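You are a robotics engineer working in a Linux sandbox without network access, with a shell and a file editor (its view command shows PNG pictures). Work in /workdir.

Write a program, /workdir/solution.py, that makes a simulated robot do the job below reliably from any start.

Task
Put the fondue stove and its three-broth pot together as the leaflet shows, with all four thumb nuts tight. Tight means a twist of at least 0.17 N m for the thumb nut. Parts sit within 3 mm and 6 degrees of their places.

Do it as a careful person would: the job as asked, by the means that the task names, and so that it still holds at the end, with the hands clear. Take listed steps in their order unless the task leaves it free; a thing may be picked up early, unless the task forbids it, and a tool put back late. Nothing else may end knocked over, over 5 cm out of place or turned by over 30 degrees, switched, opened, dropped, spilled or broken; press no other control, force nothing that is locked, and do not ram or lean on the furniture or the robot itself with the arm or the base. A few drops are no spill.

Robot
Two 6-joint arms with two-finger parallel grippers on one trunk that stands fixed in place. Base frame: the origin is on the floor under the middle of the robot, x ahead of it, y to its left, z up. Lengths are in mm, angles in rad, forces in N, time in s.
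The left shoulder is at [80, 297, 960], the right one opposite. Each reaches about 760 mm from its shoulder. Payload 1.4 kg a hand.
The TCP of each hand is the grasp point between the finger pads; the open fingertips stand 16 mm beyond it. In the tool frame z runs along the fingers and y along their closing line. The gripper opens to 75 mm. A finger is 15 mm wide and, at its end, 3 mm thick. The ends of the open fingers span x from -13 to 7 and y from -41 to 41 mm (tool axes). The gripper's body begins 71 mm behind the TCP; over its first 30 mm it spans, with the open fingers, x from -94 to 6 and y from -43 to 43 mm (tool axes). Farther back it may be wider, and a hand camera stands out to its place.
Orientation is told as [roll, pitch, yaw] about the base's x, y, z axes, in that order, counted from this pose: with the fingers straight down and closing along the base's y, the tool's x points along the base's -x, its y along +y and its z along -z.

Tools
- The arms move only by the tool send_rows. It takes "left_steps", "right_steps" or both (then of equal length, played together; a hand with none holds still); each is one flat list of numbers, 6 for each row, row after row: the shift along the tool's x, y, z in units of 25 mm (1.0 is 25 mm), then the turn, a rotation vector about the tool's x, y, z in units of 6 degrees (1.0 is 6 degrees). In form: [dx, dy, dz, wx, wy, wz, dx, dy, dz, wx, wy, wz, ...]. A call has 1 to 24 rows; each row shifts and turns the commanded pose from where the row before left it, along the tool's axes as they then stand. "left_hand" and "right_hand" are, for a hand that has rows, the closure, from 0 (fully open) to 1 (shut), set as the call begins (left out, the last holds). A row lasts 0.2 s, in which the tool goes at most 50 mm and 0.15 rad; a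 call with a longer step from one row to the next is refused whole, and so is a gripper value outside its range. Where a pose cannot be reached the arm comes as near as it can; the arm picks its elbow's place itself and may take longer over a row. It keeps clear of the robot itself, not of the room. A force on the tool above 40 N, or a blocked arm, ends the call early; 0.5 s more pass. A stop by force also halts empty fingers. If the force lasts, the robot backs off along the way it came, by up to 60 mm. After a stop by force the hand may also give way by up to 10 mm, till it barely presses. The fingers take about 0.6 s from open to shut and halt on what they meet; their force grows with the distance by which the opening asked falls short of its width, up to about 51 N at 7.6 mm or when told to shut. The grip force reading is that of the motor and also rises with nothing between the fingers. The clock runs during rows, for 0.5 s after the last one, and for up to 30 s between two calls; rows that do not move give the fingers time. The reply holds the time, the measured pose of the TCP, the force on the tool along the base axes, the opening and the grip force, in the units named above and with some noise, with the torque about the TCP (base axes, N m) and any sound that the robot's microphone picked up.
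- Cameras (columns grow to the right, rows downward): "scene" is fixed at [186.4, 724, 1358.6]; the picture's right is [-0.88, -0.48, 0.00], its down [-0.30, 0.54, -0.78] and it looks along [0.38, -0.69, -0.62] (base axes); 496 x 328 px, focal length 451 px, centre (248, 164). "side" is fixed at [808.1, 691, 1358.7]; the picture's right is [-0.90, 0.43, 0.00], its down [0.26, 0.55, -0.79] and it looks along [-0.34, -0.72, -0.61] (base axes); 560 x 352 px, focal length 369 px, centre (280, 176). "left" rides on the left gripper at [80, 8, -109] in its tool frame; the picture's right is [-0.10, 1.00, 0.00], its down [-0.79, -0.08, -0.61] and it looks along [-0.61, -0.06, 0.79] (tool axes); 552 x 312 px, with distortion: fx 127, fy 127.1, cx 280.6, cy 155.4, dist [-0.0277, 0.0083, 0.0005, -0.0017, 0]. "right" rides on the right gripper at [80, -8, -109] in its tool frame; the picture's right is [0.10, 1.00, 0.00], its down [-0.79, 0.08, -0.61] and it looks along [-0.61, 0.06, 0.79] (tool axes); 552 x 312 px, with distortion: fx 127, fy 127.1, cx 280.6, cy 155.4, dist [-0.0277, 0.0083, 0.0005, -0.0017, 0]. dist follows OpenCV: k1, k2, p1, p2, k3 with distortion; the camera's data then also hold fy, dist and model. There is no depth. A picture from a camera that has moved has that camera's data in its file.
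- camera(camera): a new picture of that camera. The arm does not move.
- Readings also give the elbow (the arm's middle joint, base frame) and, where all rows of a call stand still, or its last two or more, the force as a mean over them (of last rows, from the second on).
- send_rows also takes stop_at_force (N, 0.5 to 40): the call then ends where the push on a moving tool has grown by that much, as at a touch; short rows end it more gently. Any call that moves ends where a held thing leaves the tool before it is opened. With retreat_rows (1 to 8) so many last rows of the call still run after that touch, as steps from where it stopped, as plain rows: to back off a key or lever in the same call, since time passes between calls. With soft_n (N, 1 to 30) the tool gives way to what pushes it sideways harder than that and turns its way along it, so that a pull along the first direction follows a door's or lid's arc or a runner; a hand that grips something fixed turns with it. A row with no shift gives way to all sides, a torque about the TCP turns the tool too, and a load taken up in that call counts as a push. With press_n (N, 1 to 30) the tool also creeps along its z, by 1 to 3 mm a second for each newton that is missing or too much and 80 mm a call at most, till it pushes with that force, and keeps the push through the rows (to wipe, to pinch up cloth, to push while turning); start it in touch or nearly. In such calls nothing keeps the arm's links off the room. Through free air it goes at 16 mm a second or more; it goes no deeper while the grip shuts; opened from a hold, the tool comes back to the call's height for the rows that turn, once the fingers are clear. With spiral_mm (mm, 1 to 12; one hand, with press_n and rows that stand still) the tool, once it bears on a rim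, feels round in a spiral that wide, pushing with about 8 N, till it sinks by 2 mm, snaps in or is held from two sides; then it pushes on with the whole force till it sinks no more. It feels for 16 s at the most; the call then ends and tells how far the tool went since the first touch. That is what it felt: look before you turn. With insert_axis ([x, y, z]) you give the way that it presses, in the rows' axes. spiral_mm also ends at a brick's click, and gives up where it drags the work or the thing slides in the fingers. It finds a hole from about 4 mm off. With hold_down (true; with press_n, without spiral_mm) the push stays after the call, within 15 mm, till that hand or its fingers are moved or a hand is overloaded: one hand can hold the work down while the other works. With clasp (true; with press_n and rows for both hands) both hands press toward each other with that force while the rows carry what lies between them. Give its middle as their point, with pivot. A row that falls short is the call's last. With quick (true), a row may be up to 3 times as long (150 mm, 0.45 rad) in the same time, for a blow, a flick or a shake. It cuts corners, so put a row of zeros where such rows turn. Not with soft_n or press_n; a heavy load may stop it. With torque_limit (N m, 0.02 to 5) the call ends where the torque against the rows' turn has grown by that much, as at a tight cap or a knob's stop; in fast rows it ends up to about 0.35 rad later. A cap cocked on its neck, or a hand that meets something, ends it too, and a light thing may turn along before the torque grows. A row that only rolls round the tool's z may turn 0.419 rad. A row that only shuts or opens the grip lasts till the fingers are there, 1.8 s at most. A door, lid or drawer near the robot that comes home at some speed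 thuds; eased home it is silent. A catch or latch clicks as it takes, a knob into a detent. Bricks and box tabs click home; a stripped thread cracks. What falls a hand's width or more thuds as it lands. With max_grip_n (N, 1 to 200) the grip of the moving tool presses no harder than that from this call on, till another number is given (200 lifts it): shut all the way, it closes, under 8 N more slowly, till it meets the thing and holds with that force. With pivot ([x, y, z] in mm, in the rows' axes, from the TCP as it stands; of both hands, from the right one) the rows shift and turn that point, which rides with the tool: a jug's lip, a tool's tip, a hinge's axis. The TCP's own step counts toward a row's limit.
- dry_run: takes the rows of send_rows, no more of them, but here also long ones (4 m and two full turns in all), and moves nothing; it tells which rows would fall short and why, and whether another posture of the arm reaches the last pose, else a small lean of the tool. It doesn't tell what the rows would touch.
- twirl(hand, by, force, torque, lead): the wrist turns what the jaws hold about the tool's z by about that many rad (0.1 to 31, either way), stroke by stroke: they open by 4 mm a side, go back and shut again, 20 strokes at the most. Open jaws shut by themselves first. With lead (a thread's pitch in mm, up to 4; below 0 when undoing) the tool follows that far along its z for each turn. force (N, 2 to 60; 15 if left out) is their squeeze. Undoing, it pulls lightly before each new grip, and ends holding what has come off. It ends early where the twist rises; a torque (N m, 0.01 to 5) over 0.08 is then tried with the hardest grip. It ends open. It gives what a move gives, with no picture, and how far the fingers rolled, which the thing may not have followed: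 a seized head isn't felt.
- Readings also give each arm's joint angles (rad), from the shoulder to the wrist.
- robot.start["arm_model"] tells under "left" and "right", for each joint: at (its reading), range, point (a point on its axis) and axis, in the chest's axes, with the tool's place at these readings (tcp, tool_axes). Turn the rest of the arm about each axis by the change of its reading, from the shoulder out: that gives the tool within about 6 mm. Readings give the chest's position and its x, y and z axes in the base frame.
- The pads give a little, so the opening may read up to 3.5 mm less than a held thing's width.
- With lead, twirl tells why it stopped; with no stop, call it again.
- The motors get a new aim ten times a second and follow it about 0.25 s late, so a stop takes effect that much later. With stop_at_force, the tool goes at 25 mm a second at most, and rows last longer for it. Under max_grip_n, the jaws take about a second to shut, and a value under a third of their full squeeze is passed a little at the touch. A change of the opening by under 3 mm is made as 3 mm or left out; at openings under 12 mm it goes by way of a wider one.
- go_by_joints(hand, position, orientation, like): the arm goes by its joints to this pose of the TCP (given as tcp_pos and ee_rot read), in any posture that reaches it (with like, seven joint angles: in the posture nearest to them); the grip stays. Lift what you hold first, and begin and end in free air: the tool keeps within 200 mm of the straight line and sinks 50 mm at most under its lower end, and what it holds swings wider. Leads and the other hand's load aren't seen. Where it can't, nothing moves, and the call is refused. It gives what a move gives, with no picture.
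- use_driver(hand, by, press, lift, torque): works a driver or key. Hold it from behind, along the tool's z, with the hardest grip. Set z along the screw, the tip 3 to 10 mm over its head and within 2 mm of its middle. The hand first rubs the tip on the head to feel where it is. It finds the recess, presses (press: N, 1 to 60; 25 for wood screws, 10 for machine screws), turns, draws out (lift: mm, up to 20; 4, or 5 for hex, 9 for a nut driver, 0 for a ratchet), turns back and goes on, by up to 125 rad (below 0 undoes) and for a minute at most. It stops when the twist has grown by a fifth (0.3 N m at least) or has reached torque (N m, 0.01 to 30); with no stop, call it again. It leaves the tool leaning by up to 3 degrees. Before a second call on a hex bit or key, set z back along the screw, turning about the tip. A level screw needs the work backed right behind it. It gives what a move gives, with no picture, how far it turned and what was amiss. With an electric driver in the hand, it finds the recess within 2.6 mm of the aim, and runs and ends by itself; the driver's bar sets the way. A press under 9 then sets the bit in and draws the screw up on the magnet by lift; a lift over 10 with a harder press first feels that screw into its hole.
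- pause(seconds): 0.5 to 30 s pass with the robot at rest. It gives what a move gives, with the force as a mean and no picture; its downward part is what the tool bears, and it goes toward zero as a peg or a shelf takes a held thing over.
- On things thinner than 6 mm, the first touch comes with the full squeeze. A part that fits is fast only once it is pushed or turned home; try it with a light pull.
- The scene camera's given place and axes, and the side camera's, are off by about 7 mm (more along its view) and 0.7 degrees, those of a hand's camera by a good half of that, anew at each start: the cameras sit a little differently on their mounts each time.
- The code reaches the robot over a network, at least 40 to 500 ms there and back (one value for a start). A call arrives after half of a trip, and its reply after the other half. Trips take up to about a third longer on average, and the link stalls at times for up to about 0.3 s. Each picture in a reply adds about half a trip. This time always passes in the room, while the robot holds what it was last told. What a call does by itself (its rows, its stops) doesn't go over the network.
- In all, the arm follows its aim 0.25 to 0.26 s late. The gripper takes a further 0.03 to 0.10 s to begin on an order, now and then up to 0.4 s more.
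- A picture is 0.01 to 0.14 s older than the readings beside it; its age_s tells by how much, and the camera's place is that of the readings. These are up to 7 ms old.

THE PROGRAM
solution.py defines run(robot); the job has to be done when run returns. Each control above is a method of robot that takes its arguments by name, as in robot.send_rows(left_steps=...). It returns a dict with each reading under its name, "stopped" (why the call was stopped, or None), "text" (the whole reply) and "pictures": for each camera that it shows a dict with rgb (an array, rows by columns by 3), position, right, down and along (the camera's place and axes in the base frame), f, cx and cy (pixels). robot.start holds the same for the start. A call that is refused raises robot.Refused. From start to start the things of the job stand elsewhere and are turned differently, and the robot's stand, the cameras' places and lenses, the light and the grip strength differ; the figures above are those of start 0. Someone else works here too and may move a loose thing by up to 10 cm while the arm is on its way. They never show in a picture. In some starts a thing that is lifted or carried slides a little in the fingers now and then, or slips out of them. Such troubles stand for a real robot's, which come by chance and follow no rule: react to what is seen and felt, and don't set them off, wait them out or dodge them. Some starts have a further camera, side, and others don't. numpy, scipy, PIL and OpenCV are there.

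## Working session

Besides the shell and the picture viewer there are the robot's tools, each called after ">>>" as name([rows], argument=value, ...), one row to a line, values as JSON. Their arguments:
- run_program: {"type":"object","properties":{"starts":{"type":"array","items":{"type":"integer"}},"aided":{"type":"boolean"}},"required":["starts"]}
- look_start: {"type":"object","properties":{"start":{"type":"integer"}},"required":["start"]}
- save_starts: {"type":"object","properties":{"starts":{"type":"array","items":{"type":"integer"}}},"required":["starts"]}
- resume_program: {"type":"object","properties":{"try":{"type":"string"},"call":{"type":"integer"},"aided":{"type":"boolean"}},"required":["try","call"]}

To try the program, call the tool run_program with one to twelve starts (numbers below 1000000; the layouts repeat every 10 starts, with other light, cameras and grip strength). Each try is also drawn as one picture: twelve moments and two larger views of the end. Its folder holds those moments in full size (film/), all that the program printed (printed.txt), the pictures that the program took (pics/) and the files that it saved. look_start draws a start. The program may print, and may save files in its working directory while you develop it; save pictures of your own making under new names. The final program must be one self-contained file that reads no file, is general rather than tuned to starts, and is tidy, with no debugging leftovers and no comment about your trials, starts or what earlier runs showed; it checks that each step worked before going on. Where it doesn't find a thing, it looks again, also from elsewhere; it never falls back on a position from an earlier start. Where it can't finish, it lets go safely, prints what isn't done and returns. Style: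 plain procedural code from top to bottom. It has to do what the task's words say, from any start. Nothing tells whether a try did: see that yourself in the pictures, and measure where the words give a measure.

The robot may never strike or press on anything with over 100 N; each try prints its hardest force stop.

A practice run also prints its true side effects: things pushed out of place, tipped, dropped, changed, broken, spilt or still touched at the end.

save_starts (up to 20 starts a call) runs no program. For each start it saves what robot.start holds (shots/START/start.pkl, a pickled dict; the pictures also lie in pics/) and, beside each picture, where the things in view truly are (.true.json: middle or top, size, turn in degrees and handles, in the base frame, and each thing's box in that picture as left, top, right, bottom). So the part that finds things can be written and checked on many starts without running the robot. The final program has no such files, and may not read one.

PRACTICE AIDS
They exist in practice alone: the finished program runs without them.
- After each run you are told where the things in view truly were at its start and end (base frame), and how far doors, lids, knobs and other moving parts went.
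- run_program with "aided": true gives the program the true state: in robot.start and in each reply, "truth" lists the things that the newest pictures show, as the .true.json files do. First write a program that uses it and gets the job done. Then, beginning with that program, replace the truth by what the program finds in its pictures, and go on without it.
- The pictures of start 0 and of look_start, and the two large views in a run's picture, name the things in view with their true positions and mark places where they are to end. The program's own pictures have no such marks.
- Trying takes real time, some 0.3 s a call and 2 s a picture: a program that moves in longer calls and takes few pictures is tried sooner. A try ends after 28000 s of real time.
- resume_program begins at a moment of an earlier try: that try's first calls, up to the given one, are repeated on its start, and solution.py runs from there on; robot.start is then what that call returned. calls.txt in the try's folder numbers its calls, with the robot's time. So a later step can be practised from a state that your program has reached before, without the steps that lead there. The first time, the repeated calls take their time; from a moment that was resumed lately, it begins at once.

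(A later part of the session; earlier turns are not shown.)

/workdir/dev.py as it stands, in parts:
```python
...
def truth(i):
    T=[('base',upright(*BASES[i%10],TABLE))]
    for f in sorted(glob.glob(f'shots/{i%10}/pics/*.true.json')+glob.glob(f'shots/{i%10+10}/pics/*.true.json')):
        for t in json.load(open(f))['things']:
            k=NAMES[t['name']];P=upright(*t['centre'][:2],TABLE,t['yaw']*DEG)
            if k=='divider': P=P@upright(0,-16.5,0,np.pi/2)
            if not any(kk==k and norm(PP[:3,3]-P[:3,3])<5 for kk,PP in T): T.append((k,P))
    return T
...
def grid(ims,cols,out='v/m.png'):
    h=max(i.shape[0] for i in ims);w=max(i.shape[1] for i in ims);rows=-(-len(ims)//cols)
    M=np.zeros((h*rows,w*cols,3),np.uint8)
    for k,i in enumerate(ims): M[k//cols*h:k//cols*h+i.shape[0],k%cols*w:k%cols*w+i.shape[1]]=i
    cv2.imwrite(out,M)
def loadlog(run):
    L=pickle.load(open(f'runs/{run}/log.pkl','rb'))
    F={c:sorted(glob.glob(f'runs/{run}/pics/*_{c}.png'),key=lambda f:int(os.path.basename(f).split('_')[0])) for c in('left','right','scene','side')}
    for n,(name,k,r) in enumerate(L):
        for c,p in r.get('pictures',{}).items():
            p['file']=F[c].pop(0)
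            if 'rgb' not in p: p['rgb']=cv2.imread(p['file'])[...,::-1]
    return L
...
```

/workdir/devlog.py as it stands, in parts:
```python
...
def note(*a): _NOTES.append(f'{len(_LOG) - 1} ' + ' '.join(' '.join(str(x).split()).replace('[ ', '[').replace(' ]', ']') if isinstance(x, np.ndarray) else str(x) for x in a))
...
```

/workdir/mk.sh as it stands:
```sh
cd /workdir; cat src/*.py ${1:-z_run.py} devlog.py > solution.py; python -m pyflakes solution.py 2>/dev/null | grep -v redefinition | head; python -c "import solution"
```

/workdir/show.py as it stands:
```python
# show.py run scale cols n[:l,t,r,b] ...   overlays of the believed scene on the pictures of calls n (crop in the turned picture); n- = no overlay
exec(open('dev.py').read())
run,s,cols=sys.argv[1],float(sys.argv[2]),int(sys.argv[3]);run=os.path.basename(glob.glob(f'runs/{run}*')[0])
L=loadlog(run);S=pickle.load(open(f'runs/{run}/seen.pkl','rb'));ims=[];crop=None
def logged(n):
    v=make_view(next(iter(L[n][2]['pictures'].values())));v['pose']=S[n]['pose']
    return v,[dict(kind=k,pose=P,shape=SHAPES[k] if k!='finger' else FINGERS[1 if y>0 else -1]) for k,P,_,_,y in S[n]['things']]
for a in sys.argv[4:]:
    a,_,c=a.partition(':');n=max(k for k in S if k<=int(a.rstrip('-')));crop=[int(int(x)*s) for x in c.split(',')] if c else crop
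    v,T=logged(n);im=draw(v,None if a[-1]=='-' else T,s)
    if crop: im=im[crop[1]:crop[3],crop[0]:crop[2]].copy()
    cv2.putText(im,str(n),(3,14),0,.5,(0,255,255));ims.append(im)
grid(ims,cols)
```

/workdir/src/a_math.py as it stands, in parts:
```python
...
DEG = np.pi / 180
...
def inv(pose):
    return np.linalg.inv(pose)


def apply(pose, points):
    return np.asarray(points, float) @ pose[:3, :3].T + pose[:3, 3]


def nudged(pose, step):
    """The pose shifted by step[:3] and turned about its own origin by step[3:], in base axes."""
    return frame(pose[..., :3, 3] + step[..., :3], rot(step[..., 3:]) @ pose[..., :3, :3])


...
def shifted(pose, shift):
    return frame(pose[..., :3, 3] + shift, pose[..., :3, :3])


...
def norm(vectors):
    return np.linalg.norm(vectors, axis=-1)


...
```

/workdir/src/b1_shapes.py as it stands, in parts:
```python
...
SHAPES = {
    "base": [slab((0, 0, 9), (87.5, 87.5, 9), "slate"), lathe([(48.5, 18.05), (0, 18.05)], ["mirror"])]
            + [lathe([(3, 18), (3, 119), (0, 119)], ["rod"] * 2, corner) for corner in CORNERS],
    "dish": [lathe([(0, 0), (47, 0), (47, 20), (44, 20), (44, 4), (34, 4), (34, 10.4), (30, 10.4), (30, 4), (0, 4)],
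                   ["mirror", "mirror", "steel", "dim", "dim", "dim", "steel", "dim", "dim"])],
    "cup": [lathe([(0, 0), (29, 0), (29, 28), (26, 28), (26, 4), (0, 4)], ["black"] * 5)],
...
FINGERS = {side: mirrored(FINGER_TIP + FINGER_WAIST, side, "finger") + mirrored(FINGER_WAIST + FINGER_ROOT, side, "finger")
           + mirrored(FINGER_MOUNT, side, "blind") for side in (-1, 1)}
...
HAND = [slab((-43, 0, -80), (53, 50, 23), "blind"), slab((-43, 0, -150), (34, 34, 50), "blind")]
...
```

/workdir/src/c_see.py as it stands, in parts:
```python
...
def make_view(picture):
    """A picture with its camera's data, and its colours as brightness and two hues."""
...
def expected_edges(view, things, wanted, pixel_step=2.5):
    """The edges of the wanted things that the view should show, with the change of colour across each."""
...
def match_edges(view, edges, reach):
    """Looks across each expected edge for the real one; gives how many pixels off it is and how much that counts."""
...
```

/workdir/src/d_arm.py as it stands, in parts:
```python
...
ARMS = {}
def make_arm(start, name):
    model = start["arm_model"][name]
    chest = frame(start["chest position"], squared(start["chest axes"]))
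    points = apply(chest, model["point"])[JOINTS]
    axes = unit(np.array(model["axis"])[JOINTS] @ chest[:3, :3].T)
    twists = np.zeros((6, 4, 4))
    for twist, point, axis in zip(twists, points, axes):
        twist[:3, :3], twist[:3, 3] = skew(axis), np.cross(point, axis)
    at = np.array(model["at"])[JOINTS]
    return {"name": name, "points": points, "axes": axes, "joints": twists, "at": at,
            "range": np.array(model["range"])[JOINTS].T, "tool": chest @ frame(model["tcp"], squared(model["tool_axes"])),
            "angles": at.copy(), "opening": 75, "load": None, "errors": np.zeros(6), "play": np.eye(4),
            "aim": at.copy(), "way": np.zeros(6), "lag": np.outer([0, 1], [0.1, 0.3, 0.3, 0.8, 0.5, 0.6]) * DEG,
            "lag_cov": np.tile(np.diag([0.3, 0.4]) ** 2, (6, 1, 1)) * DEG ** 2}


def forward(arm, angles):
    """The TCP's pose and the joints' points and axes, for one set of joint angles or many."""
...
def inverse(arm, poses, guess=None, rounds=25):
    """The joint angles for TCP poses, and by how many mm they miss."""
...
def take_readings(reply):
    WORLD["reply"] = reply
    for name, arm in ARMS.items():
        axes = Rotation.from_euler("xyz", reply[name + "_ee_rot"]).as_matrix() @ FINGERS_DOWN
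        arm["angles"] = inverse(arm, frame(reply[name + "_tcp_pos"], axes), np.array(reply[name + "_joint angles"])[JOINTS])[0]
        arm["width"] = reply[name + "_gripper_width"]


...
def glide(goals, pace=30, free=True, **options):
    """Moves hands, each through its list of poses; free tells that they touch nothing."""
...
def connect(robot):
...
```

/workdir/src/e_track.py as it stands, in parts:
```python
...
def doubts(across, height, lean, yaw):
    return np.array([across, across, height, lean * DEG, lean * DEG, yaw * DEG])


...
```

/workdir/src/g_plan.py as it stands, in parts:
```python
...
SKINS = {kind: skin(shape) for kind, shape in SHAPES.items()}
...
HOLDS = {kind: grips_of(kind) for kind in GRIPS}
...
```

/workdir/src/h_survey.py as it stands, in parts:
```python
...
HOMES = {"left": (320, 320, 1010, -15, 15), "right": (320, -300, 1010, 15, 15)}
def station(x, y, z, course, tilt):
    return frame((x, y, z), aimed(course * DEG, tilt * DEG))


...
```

```bash
cd /workdir && cat > e6.py <<'EOF'

def run(robot):
    connect(robot)
    arm = ARMS["right"]
    glide({"right": [station(560, -200, 960, 15, 40)], "left": [station(*HOMES["left"])]})
    def go(tag, rows):
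        R = arm["told"][:3, :3]
        flat = [float(x) for row in rows for x in np.r_[R.T @ np.array(row, float) / 25, 0, 0, 0]]
        for row in rows: arm["told"] = shifted(arm["told"], np.array(row, float))
        reply = robot.send_rows(right_steps=flat); take_readings(reply)
        note(tag, np.array(reply["right_tcp_pos"]) - arm["told"][:3, 3], f"{np.round((inverse(arm, arm['told'], arm['angles'])[0] - arm['angles']) / DEG, 2).tolist()}", reply["right_ft_force"])
    z = (0, 0, 0)
    for k in range(5):
        go("up  ", [(0, 0, 10), z]); go("down", [(0, 0, -5), (0, 0, -5), z])
    for k in range(3): go("zero", [z, z])
    for k in range(8): go("step", [(0, 0, -2), z])
    for k in range(2): go("zero", [z, z])
    for k in range(6): go("slow", [(0, 0, -0.5)] * 4 + [z])
    for k in range(6): go("tiny", [(0, 0, -0.5)])
EOF
bash mk.sh e6.py
```

```text
(no output)
```

>>> run_program(starts=[6])

```text
start 6: the program ran to its end; ended at 53 s after 36 calls; force stops 0; side effects: none; picture: runs/011_start6/film.png
truly, at the start (base frame, mm): steel drip dish middle [577.0, 315.0, 750.0], turned 117.0 degrees; black burner cup middle [347.0, -124.0, 754.0], turned -80.0 degrees; blue fuel tin middle [325.0, -11.0, 759.0], turned -124.0 degrees; brass flame cover middle [423.0, 300.0, 749.0], turned 11.0 degrees; snuffer lid middle [309.0, 161.0, 751.0], turned -79.0 degrees; wooden leg middle [372.0, 201.0, 780.0], turned 23.0 degrees; wooden leg middle [429.0, 228.0, 780.0], turned -112.0 degrees; wooden leg middle [376.0, 83.0, 780.0], turned 104.0 degrees; wooden leg middle [373.0, 147.0, 780.0], turned 142.0 degrees; black support ring middle [598.0, 145.0, 745.0], turned -88.0 degrees; red enamel pot middle [583.0, -242.0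, 785.0], turned -3.0 degrees; three-way divider middle [305.0, -435.0, 788.0], turned 104.0 degrees; splash guard middle [362.0, -246.0, 751.0], turned -90.0 degrees; thumb nut middle [303.0, 356.0, 746.0], turned -45.0 degrees; thumb nut middle [388.0, 367.0, 746.0], turned 45.0 degrees; thumb nut middle [455.0, 178.0, 746.0], turned 86.0 degrees
truly, at the end (base frame, mm): steel drip dish middle [577.0, 315.0, 750.0], turned 117.0 degrees; black burner cup middle [347.0, -124.0, 754.0], turned -80.0 degrees; blue fuel tin middle [325.0, -11.0, 759.0], turned -124.0 degrees; brass flame cover middle [423.0, 300.0, 749.0], turned 11.0 degrees; snuffer lid middle [309.0, 161.0, 751.0], turned -79.0 degrees; wooden leg middle [372.0, 201.0, 780.0], turned 23.0 degrees; wooden leg middle [429.0, 228.0, 780.0], turned -112.0 degrees; wooden leg middle [376.0, 83.0, 780.0], turned 104.0 degrees; wooden leg middle [373.0, 147.0, 780.0], turned 142.0 degrees; black support ring middle [598.0, 145.0, 745.0], turned -88.0 degrees; red enamel pot middle [583.0, -242.0, 785.0], turned -3.0 degrees; three-way divider middle [305.0, -435.0, 788.0], turned 104.0 degrees; splash guard middle [362.0, -246.0, 751.0], turned -90.0 degrees; thumb nut middle [303.0, 356.0, 746.0], turned -45.0 degrees; thumb nut middle [388.0, 367.0, 746.0], turned 45.0 degrees; thumb nut middle [455.0, 178.0, 746.0], turned 86.0 degrees
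DEV calls 37 pics 0 real 19 cpu 0
```

```bash
cd /workdir && cat runs/011_start6/notes.txt
```

```text
2 up   [1.8 -0.3 1.2] [-0.07, -0.05, 0.15, 0.3, -0.56, -0.54] [-2.2, 0.4, -1.3]
3 down [-2.4 -1.5 1.] [-0.02, 0.07, 0.46, -1.22, -0.55, -0.54] [-0.5, 0.1, 0.7]
4 up   [1.8 -0.5 1.7] [-0.02, -0.04, 0.25, 0.18, -0.47, -0.5] [-1.9, -0.4, -1.0]
5 down [-1.9 -1.8 1.3] [0.02, 0.07, 0.47, -1.12, -0.55, -0.55] [0.8, 0.7, 1.8]
6 up   [2. -0.9 0.5] [0.03, -0.13, 0.15, 0.33, -0.44, -0.46] [-3.6, -0.4, -2.0]
7 down [-2. -1.6 0.8] [0.02, 0.07, 0.36, -1.02, -0.44, -0.42] [0.1, 0.6, 1.8]
8 up   [1. -0.5 -0.8] [-0.04, -0.08, -0.14, 0.39, -0.45, -0.46] [-1.2, 0.2, -1.2]
9 down [-2.4 -1.3 0.2] [-0.04, 0.05, 0.32, -1.05, -0.52, -0.5] [0.6, -0.2, 1.0]
10 up   [1.4 -0.6 -0.7] [-0.03, -0.07, -0.19, 0.55, -0.5, -0.46] [-2.0, 0.3, -0.7]
11 down [-2. -1.1 0.3] [-0.04, -0.05, 0.49, -1.13, -0.49, -0.46] [1.1, -0.1, 1.4]
12 zero [-1.9 -1.1 0.2] [-0.04, -0.08, 0.5, -1.12, -0.49, -0.46] [0.3, 0.0, 0.3]
13 zero [-2. -1.1 0.1] [-0.04, -0.06, 0.45, -1.08, -0.49, -0.46] [1.3, 0.1, 1.6]
14 zero [-2. -1.1 -0.1] [-0.04, -0.06, 0.41, -1.04, -0.49, -0.46] [0.5, 0.8, 0.7]
15 step [-1.3 -1.2 1.6] [-0.02, -0.03, 0.67, -1.16, -0.5, -0.5] [0.1, 1.1, 1.7]
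16 step [-1.6 -0.8 1.8] [-0.06, 0.02, 0.64, -1.18, -0.45, -0.44] [0.4, -0.5, 1.7]
17 step [-1.9 -1. 1.7] [-0.06, 0.11, 0.49, -1.12, -0.53, -0.53] [0.5, -0.9, 2.0]
18 step [-1.8 -0.7 1.] [-0.08, 0.01, 0.51, -1.09, -0.47, -0.45] [-1.8, -0.2, 1.4]
19 step [-1.4 -1.6 1.1] [0.03, -0.04, 0.59, -1.13, -0.47, -0.46] [0.8, 1.0, 2.0]
20 step [-1.6 -1. 1.] [-0.05, -0.01, 0.54, -1.1, -0.53, -0.52] [0.4, 0.9, 1.2]
21 step [-1.8 -1.5 1.5] [0.01, 0.12, 0.43, -1.07, -0.48, -0.48] [0.4, 0.5, 2.5]
22 step [-1.9 -1.3 1.7] [-0.02, 0.14, 0.44, -1.1, -0.5, -0.5] [-0.2, 0.0, 1.4]
23 zero [-1.9 -1.4 1.5] [-0.01, 0.14, 0.4, -1.06, -0.49, -0.49] [-1.0, 1.0, 1.7]
24 zero [-1.9 -1.4 1.4] [-0.01, 0.09, 0.47, -1.14, -0.5, -0.49] [0.4, -0.5, -0.2]
25 slow [-1.7 -1.2 2.1] [-0.01, 0.11, 0.58, -1.22, -0.42, -0.4] [0.1, 0.2, 0.7]
26 slow [-2.2 -0.7 0.2] [-0.09, 0.0, 0.39, -1.08, -0.48, -0.46] [0.4, -0.1, 1.0]
27 slow [-1.7 -0.8 1.1] [-0.03, -0.03, 0.61, -1.23, -0.35, -0.37] [-0.5, 0.0, 1.4]
28 slow [-1.5 -1.1 0.7] [-0.01, -0.07, 0.58, -1.15, -0.41, -0.44] [-0.1, 0.1, 1.2]
29 slow [-1.1 -1.1 0.5] [0.02, -0.16, 0.68, -1.16, -0.31, -0.33] [-2.1, 0.4, 0.6]
30 slow [-0.9 -0.5 0.3] [-0.05, -0.24, 0.74, -1.15, -0.36, -0.39] [0.4, 0.8, 0.9]
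31 tiny [-0.8 -0.5 0.8] [-0.05, -0.24, 0.86, -1.27, -0.36, -0.38] [0.1, 0.4, 1.1]
32 tiny [-0.9 -0.5 1.2] [-0.05, -0.2, 0.89, -1.34, -0.36, -0.39] [0.4, 0.1, 0.7]
33 tiny [-1.1 -0.3 0.4] [-0.08, -0.19, 0.7, -1.15, -0.38, -0.41] [0.6, -1.1, 1.4]
34 tiny [-1. -0.7 0.8] [-0.03, -0.18, 0.78, -1.24, -0.35, -0.37] [-0.3, -0.8, 1.7]
35 tiny [-1. -0.7 1.2] [-0.03, -0.16, 0.84, -1.32, -0.35, -0.37] [-0.6, -0.1, 0.5]
36 tiny [-1. -1.1 1.6] [0.02, -0.13, 0.88, -1.4, -0.31, -0.33] [0.5, 0.1, 0.9]
```

```bash
cd /workdir
ls -t v | head -40 | tr '\n' ' '; cat leaf.py | head -30 | cut -c1-200
```

```text
m.png a.txt b.txt m0.png m5.png all6.pkl fing.pkl ba1.pkl a.png b.png import cv2,numpy as np,json,glob
def undist(f):
    c=json.load(open(f.replace('.png','.json')));im=cv2.imread(f)
    K=np.array([[c['f'],0,c['cx']],[0,c.get('fy',c['f']),c['cy']],[0,0,1]])
    if 'dist' in c:
        K2=K.copy();K2[:2]*=2
        m1,m2=cv2.initUndistortRectifyMap(K,np.array(c['dist']),None,K2,(1104,624),cv2.CV_32FC1)
        return cv2.remap(im,m1,m2,cv2.INTER_CUBIC)[::-1,::-1].copy()
    return cv2.resize(im,None,fx=2,fy=2,interpolation=cv2.INTER_CUBIC)
P='runs/003_start8/pics/'
a=undist(P+'063_left.png');b=undist(P+'052_right.png');c=undist(P+'049_right.png');d=undist(P+'061_left.png')
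cv2.imwrite('v/m.png',np.vstack([np.hstack([a[270:,100:950],b[270:,100:950]]),np.hstack([c[270:,100:950],d[270:,100:950]])]))
W,H=1400,1000
def warp(im,src,dst): 
    Hm=cv2.findHomography(np.float32(src),np.float32(dst))[0];return Hm
s0=cv2.imread('shots/0/pics/000_scene.png')
s6=cv2.imread('shots/8/pics/000_scene.png')
H8=warp(s6,np.array([(135,422),(275,123),(448,300),(388,578)])/2.5,[(0,0),(W,0),(W,H),(0,H)])
T=cv2.warpPerspective(s6,H8,(W,H),flags=cv2.INTER_CUBIC)
def prep(i):
    g=cv2.resize(cv2.cvtColor(i,cv2.COLOR_BGR2GRAY),None,fx=.25,fy=.25,interpolation=cv2.INTER_AREA).astype(np.float32)
    return g/cv2.GaussianBlur(g,(0,0),20)
def refine(im,Hm,T):
    for k in (15,9,5):
        w=cv2.warpPerspective(im,Hm,(W,H),flags=cv2.INTER_CUBIC,borderMode=cv2.BORDER_REPLICATE)
        m=cv2.warpPerspective(np.ones(im.shape[:2],np.uint8),np.diag([.25,.25,1])@Hm,(W//4,H//4))
        cc,M=cv2.findTransformECC(prep(T),prep(w),np.eye(3,dtype=np.float32),cv2.MOTION_HOMOGRAPHY,(3,100,1e-5),m,k)
        Hm=np.diag([4,4,1.])@np.linalg.inv(M)@np.diag([.25,.25,1])@Hm
    print(cc)
    return Hm,cv2.warpPerspective(im,Hm,(W,H),flags=cv2.INTER_LANCZOS4)
```

```bash
cd /workdir && export OMP_NUM_THREADS=1 && python show.py 010_start6 1.2 3 363 397 462 553 585 717 721 733 746
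```

```text
(no output)
```

View /workdir/v/m.png

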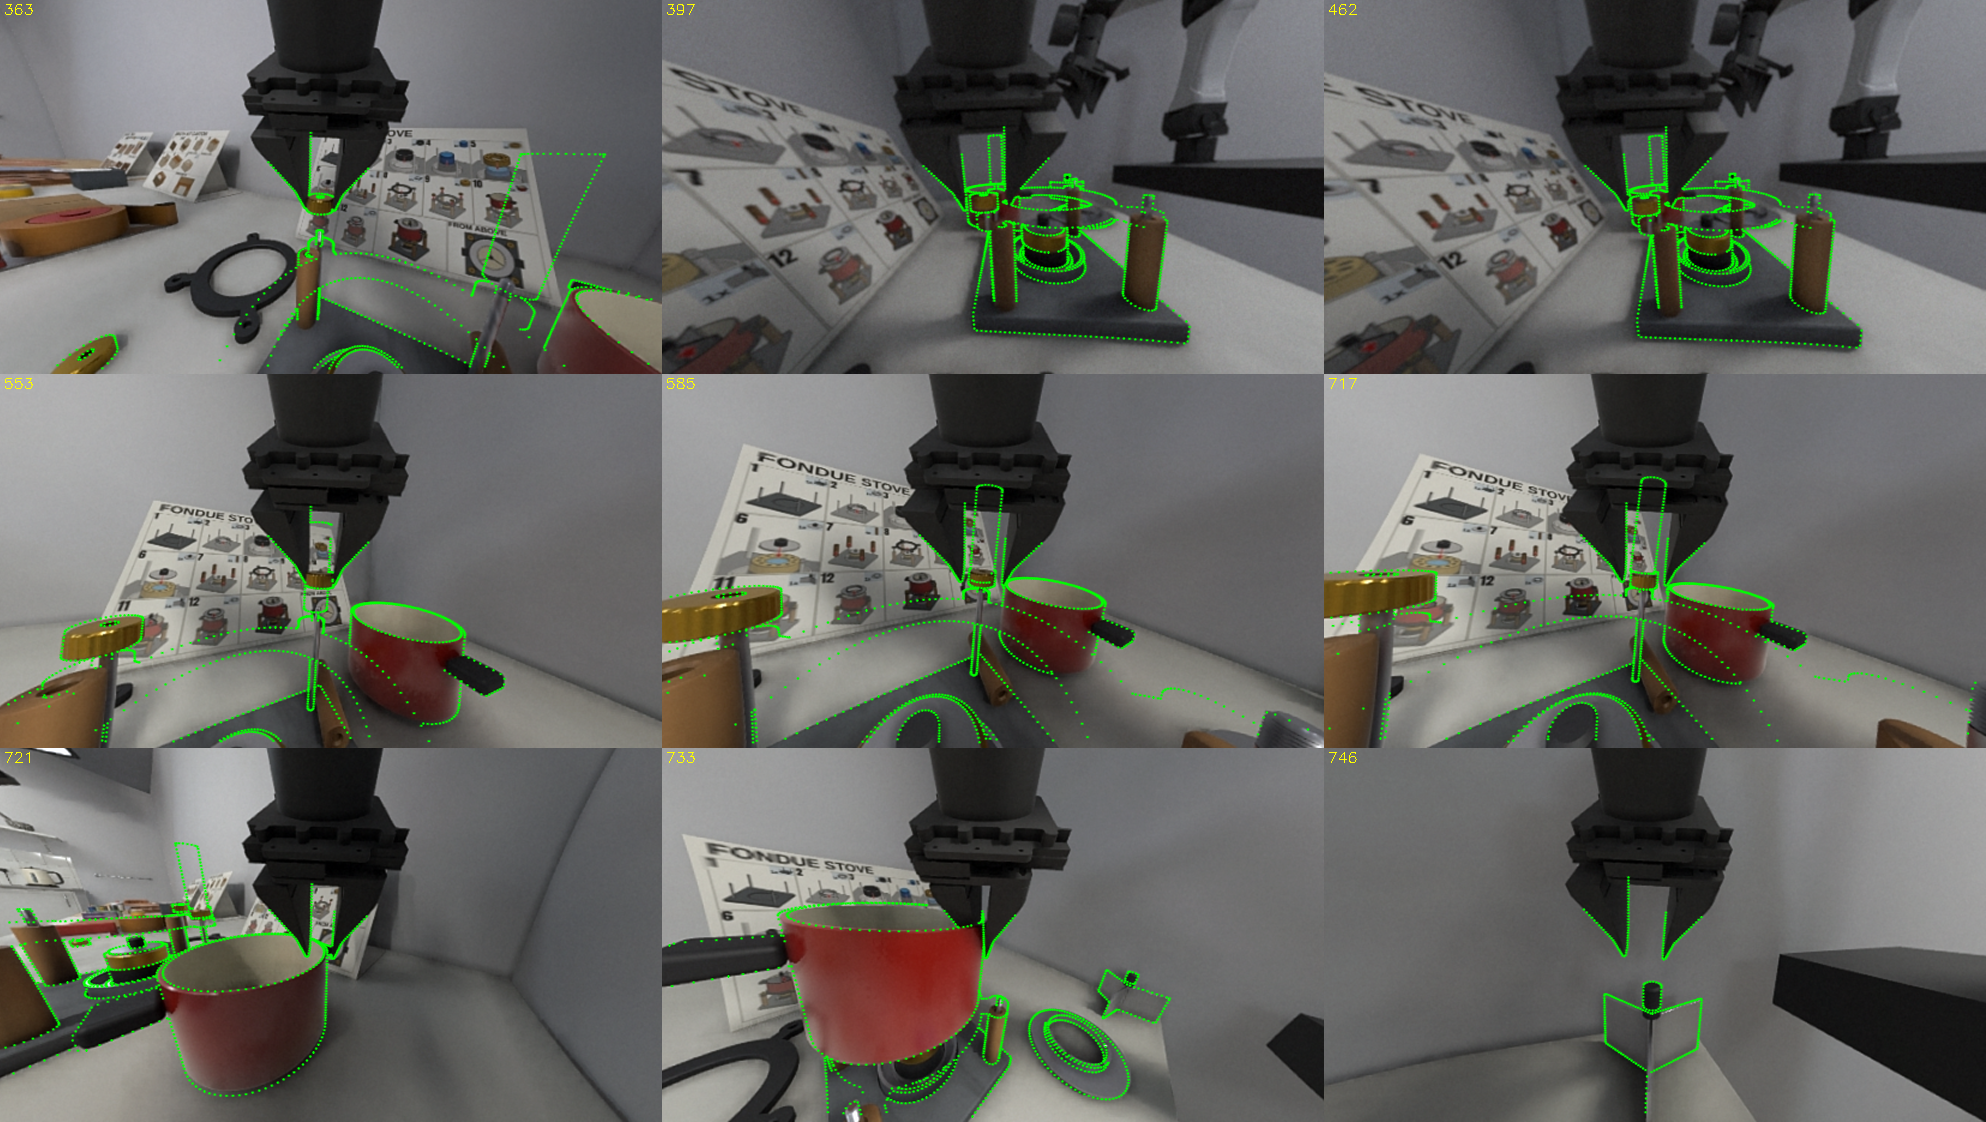

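```bash
cd /workdir && export OMP_NUM_THREADS=1 && cat > t16.py <<'EOF'
exec(open('dev.py').read())
ims=[]
for run,ns in (('010_start6',[363,370,374,378]),):
    L=loadlog(run)
    for n in ns:
        n=max(k for k in range(n+1) if L[k][0]=='camera')
        v=make_view(next(iter(L[n][2]['pictures'].values())))
        im=np.clip(v['rgb']*1.4,0,255).astype(np.uint8)[::-1,::-1,::-1]
        ims.append(cv2.resize(im[160:260,360:470],None,fx=7,fy=7,interpolation=cv2.INTER_LANCZOS4))
grid(ims,2)
EOF
python t16.py
```

```text
(no output)
```

View /workdir/v/m.png

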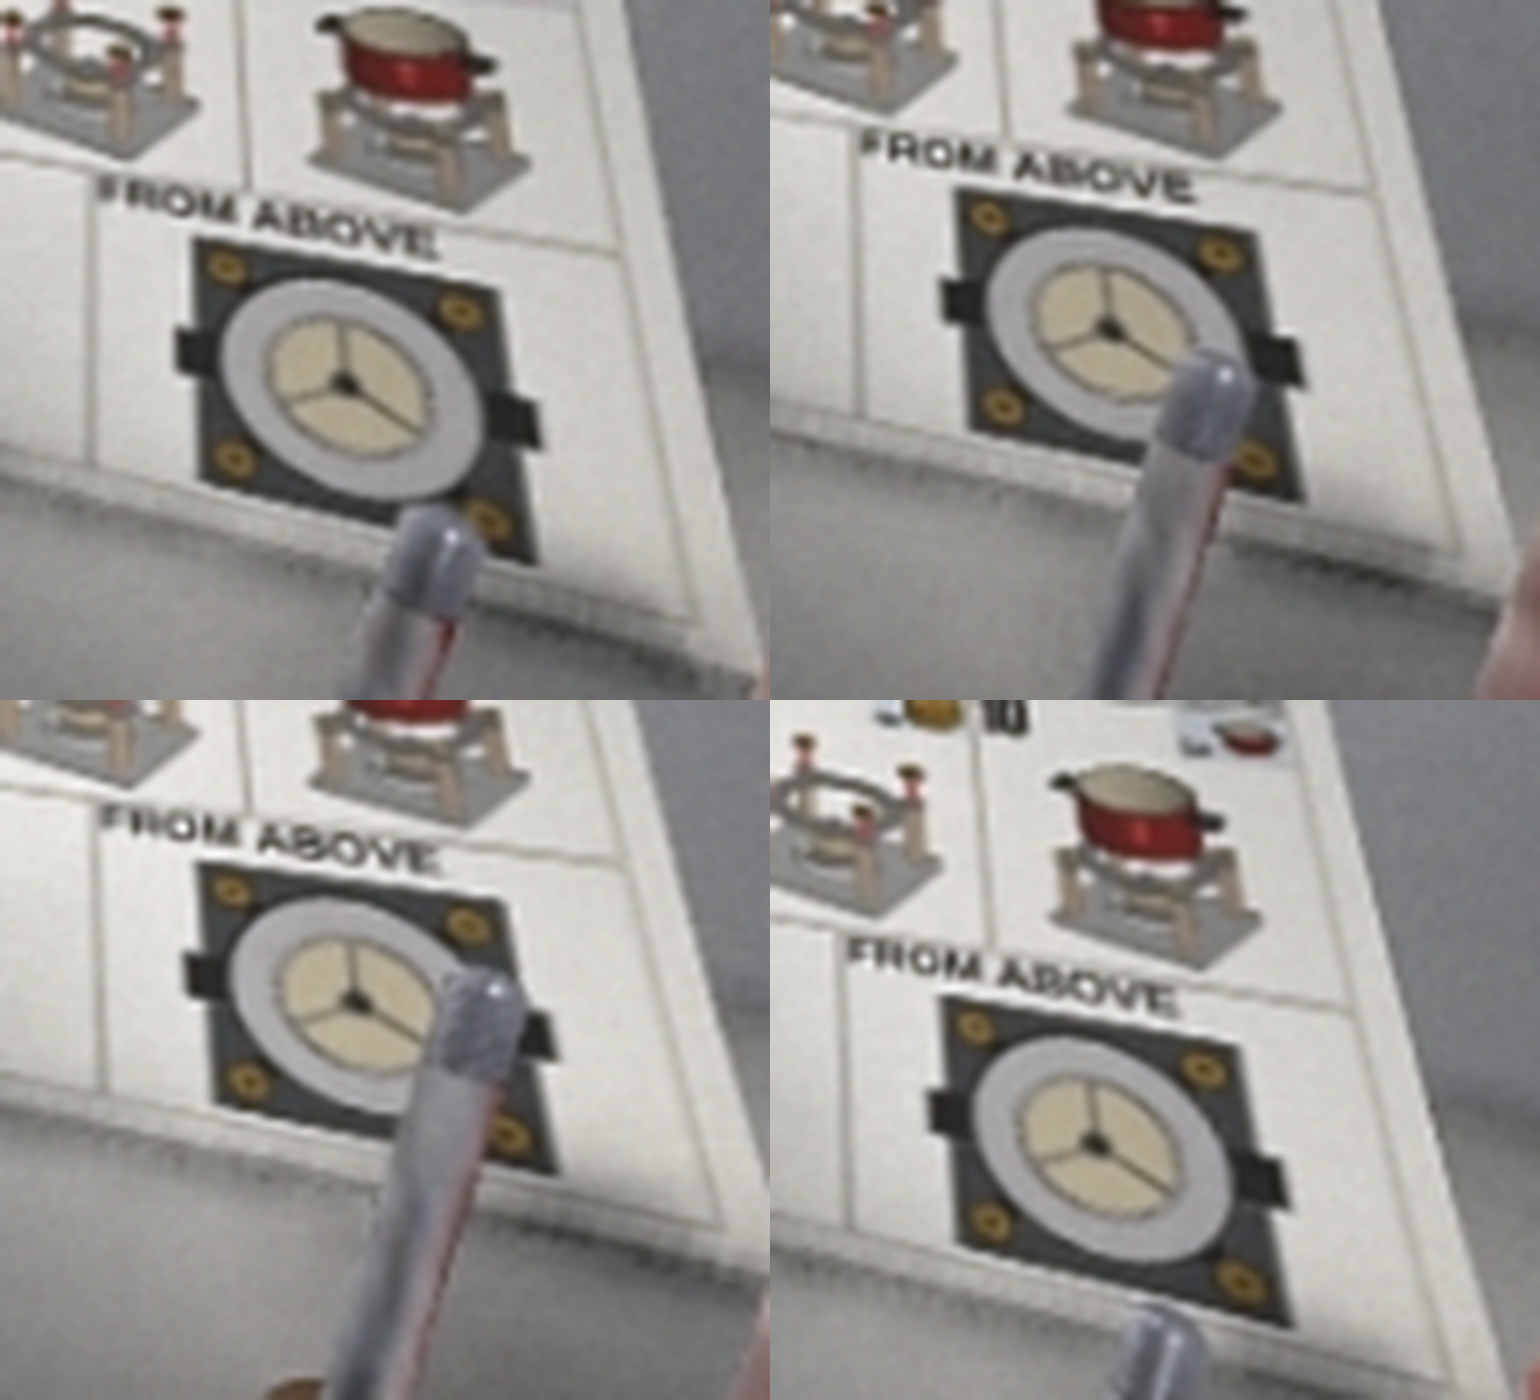

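```bash
cd /workdir && export OMP_NUM_THREADS=1 OPENBLAS_NUM_THREADS=1 && cat t13.py | cut -c1-200; cat > t17.py <<'EOF'
exec(open('dev.py').read())
ims=[]
for i in range(10):
    im=np.full((430,520,3),255,np.uint8)
    px=lambda p:(int((560-p[1])*.42),int((900-p[0])*.55))
    for k,P in truth(i):
        for p in apply(P,SKINS[k]): cv2.circle(im,(int((560-p[1])*.42),int((950-p[0])*.42)),1,(0,0,200) if k in('leg','pot','divider') else (90,90,90),-1)
        cv2.putText(im,k[:3],(int((560-P[1,3])*.42)-10,int((950-P[0,3])*.42)),0,.4,(255,0,0))
    for s in(-1,1):
        for r in(470,600,700): cv2.circle(im,(int((560-s*300)*.42),int((950-60)*.42)),int(r*.42),(0,180,0))
    cv2.putText(im,str(i),(5,20),0,.7,(0,0,0));ims.append(im[40:330])
grid(ims,3)
S=pickle.load(open('shots/0/start.pkl','rb'));print(np.array(S['arm_model']['left']['range'])/DEG)
EOF
python t17.py
```

```text
exec(open('dev.py').read())
def note(*a): print(*a)
for i in map(int,sys.argv[1:]):
    L=loadlog(f'007_start1{i}');g=views_of(L);next(g);t0=time.time()
    for k,P in truth(i): PARTS.append(enlist(dict(kind=k,shape=SHAPES[k],carrier=None,offset=P,found=True),np.zeros(6)))
    pts=np.concatenate([apply(pose_of(p),SKINS[p['kind']]) for p in PARTS]);WORLD.update(patch=(pts.min(0),pts.max(0)),hull=ConvexHull(pts[:,:2]).equations)
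    base=PARTS[0];o=f'{i} '
    for kind,seat in SEATS.items():
        for c in (sorted(CORNERS.tolist(),reverse=True) if KINDS[kind]['count']>1 else [(0,0)]):
            goal=pose_of(base)@upright(*c,seat['height'],seat.get('yaw',0))
            C=[p for p in named(kind) if not on_stove(p)]
            if not C: continue
            places=place_costs(C[0],goal,seat['entry']+15);R=[]
            for p in C:
                picks=pick_costs(p);b=best_transfer(p,picks,places,goal,KINDS[kind]['period']);R.append((b['cost'],min(x.min() for x in picks.values()),p,b,picks))
            c,pc,p,b,picks=min(R,key=lambda r:r[:2])
            if np.isfinite(c): o+=f"{kind[:3]} {b['arm']['name'][0]}{np.arccos(-b['grip'][2,2])/DEG:.0f}:{c:.1f} "
            else: o+=f"{kind[:3]} X({pc:.1f},{min(x.min() for x in places.values()):.1f},{best_relay(p,picks,places,goal)['cost']:.1f}) "
            p.update(carrier=base,offset=inv(pose_of(base))@b.get('goal',goal))
            if kind=='nut':
                a,G=best_strokes(p);o+=f"[{a['name'][0]}{np.arccos(-G[0,2,2])/DEG:.0f},{len(G)*10-10}] " if a else '[none] '
    print(o,f'{time.time()-t0:.0f}s',flush=True)
[[-148.  173.]
 [ -88.  118.]
 [   0.    0.]
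 [   2.  175.]
 [ -88.   88.]
 [   2.  178.]
 [-118.  118.]]
```

View /workdir/v/m.png

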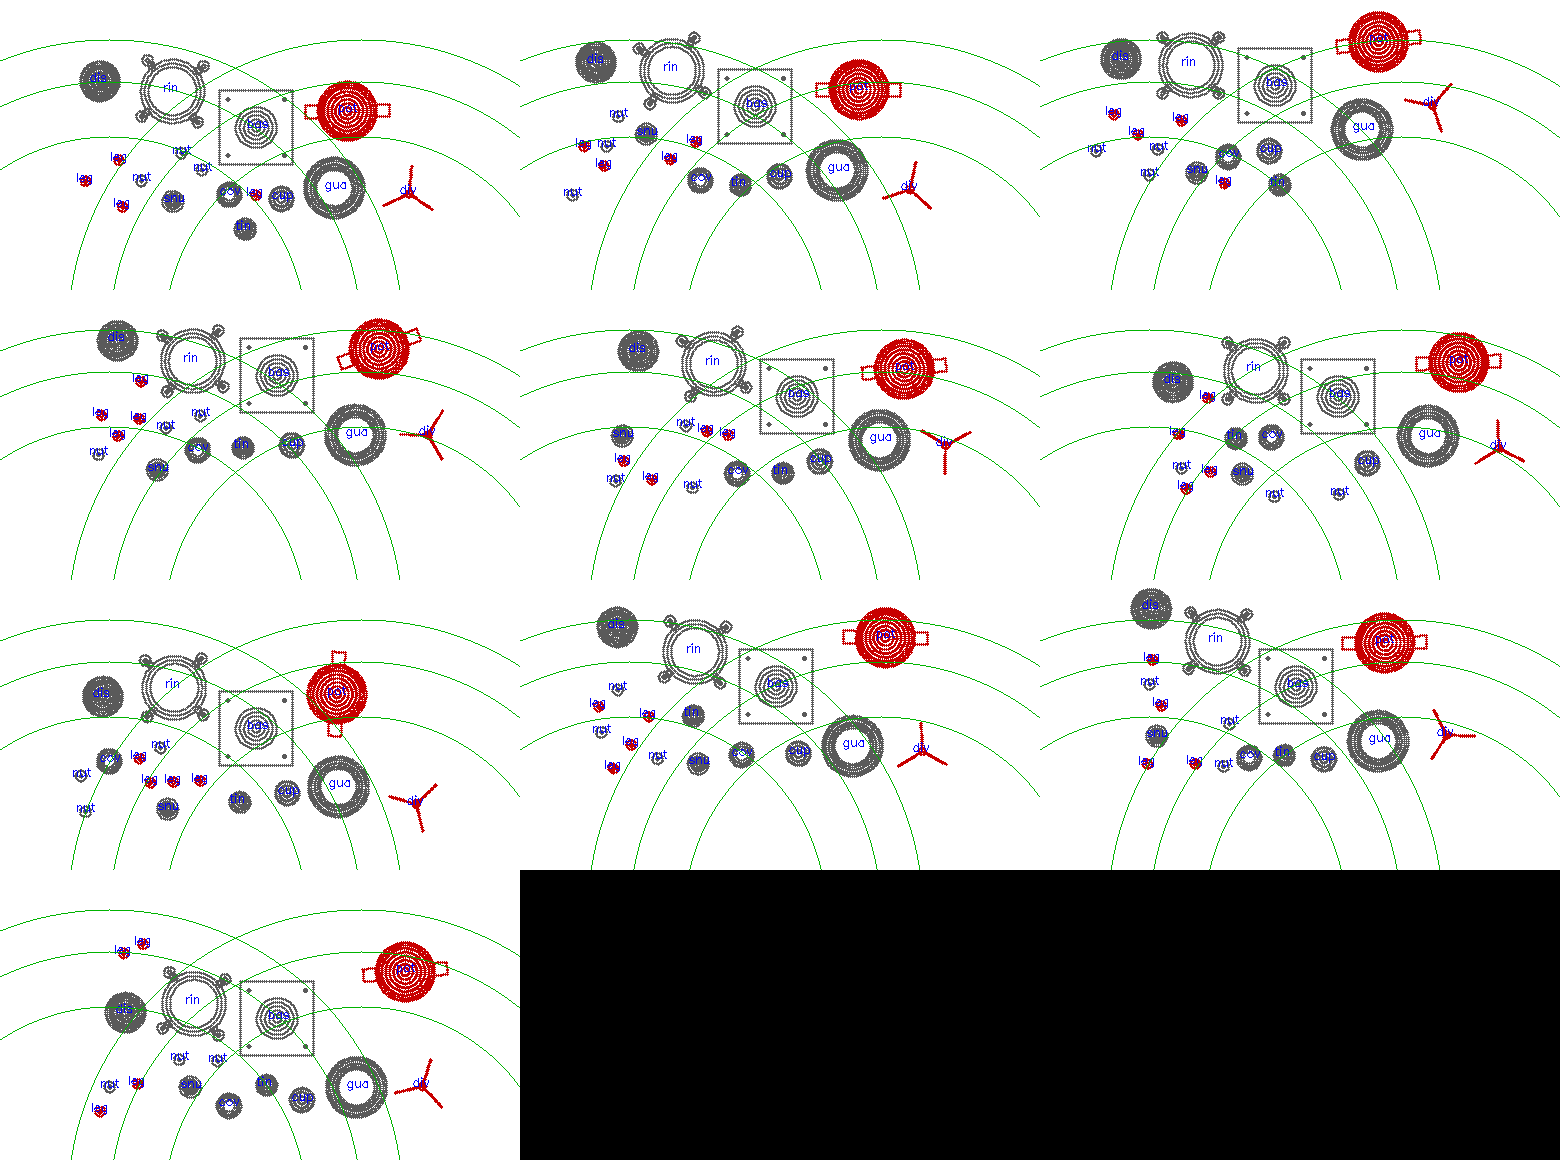

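```bash
cd /workdir
export OMP_NUM_THREADS=1 OPENBLAS_NUM_THREADS=1 && cat > calib.py <<'EOF'
# calib.py kinds runs... : least-squares corrections of the lathe profiles from logged close views
exec(open('dev.py').read())
kinds=sys.argv[1].split(',');data={k:[] for k in kinds}
for a in sys.argv[2:]:
    run,_,upto=a.partition(':');run=os.path.basename(glob.glob(f'runs/{run}*')[0]);L=loadlog(run);S=pickle.load(open(f'runs/{run}/seen.pkl','rb'))
    for n,s in S.items():
        if upto and not int(upto.split('-')[0])<=n<=int(upto.split('-')[1]): continue
        v=None
        for k,(kind,P,sup,shown,_) in enumerate(s['things']):
            if kind in kinds and sup>(.3 if kind in('pot','guard','snuffer','divider') else .7) and shown>25 and norm(P[:3,3]-s['pose'][:3,3])<260:
                if v is None:
                    v=make_view(next(iter(L[n][2]['pictures'].values())));v['pose']=s['pose'];v['blinds']=[dict(shape=HAND,pose=s['tool'])]
                data[kind].append((v,[dict(kind=kk,pose=PP,shape=SHAPES[kk] if kk!='finger' else FINGERS[1 if y>0 else -1]) for kk,PP,_,_,y in s['things']],k))
for kind in kinds:
    D=data[kind][::max(1,len(data[kind])//40)];shape=SHAPES[kind]
    lath=[s for s in shape if 'profile' in s];groups={}
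    for s in lath: groups.setdefault(s['profile'].tobytes(),[]).append(s)
    groups=list(groups.values());V0=np.concatenate([g[0]['profile'] for g in groups]);N=2*len(V0)+1
    for it in range(3):
        H=np.zeros((N,N));b=np.zeros(N);sups=[]
        for v,T,k in D:
            e=expected_edges(v,T,[k])
            if len(e['worth'])<10: continue
            miss,w=match_edges(v,e,2.5);sups.append((e['worth']*(w>.3*e['worth'])*(abs(miss)<1)).sum()/e['worth'].sum());w=w/(1+(miss/.7)**2)/.5**2
            A=np.zeros((len(miss),N));P=T[k]['pose'];sl=e['slope']@P[:3,:3];o=0
            for g in groups:
                pr=g[0]['profile']
                for s in g:
                    q=e['local']-s['at'];r=norm(q[:,:2]);rz=np.c_[r,q[:,2]];sr=(sl[:,:2]*q[:,:2]).sum(1)/np.maximum(r,1e-6);done=np.zeros(len(r),bool)
                    for j,p in enumerate(pr):
                        m=(norm(rz-p)<1e-4)&~done;A[m,o+2*j]=sr[m];A[m,o+2*j+1]=sl[m,2];done|=m
                    for j in range(len(pr)-1):
                        d=pr[j+1]-pr[j];t=(rz-pr[j])@d/(d@d);m=(norm(rz-pr[j]-t[:,None]*d)<1e-4)&(t>0)&(t<1)&~done
                        j2=0 if j+2==len(pr) and np.all(pr[0]==pr[-1]) else j+1
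                        A[m,o+2*j]=sr[m]*(1-t[m]);A[m,o+2*j2]=sr[m]*t[m];done|=m
                o+=2*len(pr)
            A[:,-1]=e['outward']
            B=np.c_[e['slope'],np.cross(e['world']-P[:3,3],e['slope'])];C=np.linalg.inv(B.T@(B*w[:,None])+np.diag(1/doubts(1.5,1,.7,1.5)**2))
            AB=A.T@(B*w[:,None]);H+=A.T@(A*w[:,None])-AB@C@AB.T;b+=A.T@(w*miss)-AB@C@(B.T@(w*miss))
            x=C@(B.T@(w*miss));T[k]['pose']=nudged(P,x)
        V=np.concatenate([g[0]['profile'] for g in groups])
        sig=np.full(V.shape,2.);sig[V0[:,0]==V0[:,0].max(),0]=.03 if kind not in('base','pot','ring') else 2;sig[V0[:,1]==0,1]=.02
        if kind!='base': sig[V0[:,1]==V0[:,1].max(),1]=.2
        pri=1/np.r_[sig.ravel(),.3]**2;C=np.linalg.inv(H/8+np.diag(pri));x=C@(b/8-pri*np.r_[(V-V0).ravel(),0]);o=0
        for g in groups:
            pr=g[0]['profile'];new=pr+x[o:o+2*len(pr)].reshape(-1,2);o+=2*len(pr);closed=np.all(pr[0]==pr[-1])
            if closed: new[-1]=new[0]
            for s in g: s['profile']=new;c=new[:-1] if closed else new;s['circles']=c[c[:,0]>0.5]
        if it in(0,2): print(kind,len(D),'support %.2f'%np.mean(sups),'swell %.2f'%x[-1])
    V=np.concatenate([g[0]['profile'] for g in groups]);sd=np.sqrt(np.diag(C))[:-1].reshape(-1,2)
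    print('  ',' '.join(f"({p0[0]:g},{p0[1]:g})->({p[0]:.1f}{'?' if s[0]>.6 else ''},{p[1]:.1f}{'?' if s[1]>.6 else ''})" for p0,p,s in zip(V0,V,sd) if p0[0]>0))
EOF
python calib.py base,dish,cup,tin,cover,snuffer,leg,ring,nut,pot,guard 010_start9 010_start6:0-170 010_start6:718-743 009_start6:0-200 2>&1 | tail -40
```

```text
base 67 support 0.79 swell -0.19
base 67 support 0.83 swell -0.14
   (48.5,18.05)->(48.7,18.2) (3,18)->(3.0,19.0) (3,119)->(3.0,119.0)
dish 41 support 0.79 swell 0.09
dish 41 support 0.84 swell 0.09
   (47,0)->(47.0,0.0) (47,20)->(47.0,20.2) (44,20)->(43.6,19.8) (44,4)->(43.8?,3.8?) (34,4)->(32.7?,4.0?) (34,10.4)->(33.8,10.3) (30,10.4)->(30.7,9.1) (30,4)->(30.0?,4.0?)
cup 26 support 0.90 swell -0.16
cup 26 support 0.93 swell -0.01
   (29,0)->(29.0,0.0) (29,28)->(29.0,27.9) (26,28)->(25.8?,28.0) (26,4)->(26.0?,4.0?)
tin 25 support 0.83 swell -0.29
tin 25 support 0.89 swell -0.15
   (25,0)->(25.0,0.0) (25,38)->(25.0,37.6) (21,38)->(21.3,38.1)
cover 34 support 0.87 swell -0.17
cover 34 support 0.89 swell -0.05
   (26,0)->(28.5?,0.0) (29,0)->(29.0,-0.0) (29,19)->(29.0,19.0) (14,19)->(14.0,19.0) (14,16)->(14.2?,16.1?) (26,16)->(26.0?,16.0?) (26,0)->(28.5?,0.0)
snuffer 41 support 0.72 swell -0.08
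snuffer 41 support 0.76 swell -0.01
   (12,0)->(11.5?,0.0) (12,6)->(12.0?,6.0?) (25,6)->(25.0,6.7) (25,8)->(25.0,8.1) (7.5,8)->(7.8,8.6) (7.5,22)->(7.6,22.0)
leg 51 support 0.89 swell -0.24
leg 51 support 0.90 swell -0.18
   (4,0)->(4.0?,0.0) (11,0)->(11.0,-0.0) (11,80)->(11.0,80.0) (4,80)->(4.6,80.1) (4,0)->(4.0?,0.0)
ring 29 support 0.93 swell -0.25
ring 29 support 0.95 swell -0.21
   (57,0)->(56.8,0.0) (75.5,0)->(76.0,0.0) (75.5,10)->(76.1,10.0) (57,10)->(56.9,9.9) (57,0)->(56.8?,0.0) (4,0)->(4.0?,0.0) (12.5,0)->(12.5,-0.0) (12.5,10)->(12.6,9.9) (4,10)->(3.5?,10.0) (4,0)->(4.0?,0.0)
nut 64 support 0.84 swell -0.27
nut 64 support 0.96 swell -0.04
   (3,0)->(3.0?,0.0) (12.5,0)->(12.5,0.0) (12.5,13)->(12.5,12.4) (3,13)->(3.1,13.2) (3,0)->(3.0?,0.0)
pot 15 support 0.44 swell 0.05
pot 15 support 0.56 swell 0.03
   (55,0)->(55.0?,0.0) (55,7)->(55.0?,7.0?) (70,7)->(70.1,6.6) (70,90)->(69.9,90.0) (67,90)->(67.9,90.1) (67,11)->(67.0?,11.0?)
guard 5 support 0.35 swell 0.20
guard 5 support 0.56 swell 0.15
   (64,0)->(62.5?,-0.0) (72,8)->(72.0,8.3?) (47,14)->(46.1?,14.2?) (47,23)->(46.0?,23.0) (43,23)->(42.8,23.0) (43,11)->(42.4,8.2?) (64,0)->(62.5?,-0.0)
```

```bash
cd /workdir && export OMP_NUM_THREADS=1 && python show.py 010_start6 4 3 130:200,120,360,270 134 147 726:110,130,370,312 730:110,110,370,312 733:270,170,440,312
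```

```text
(no output)
```

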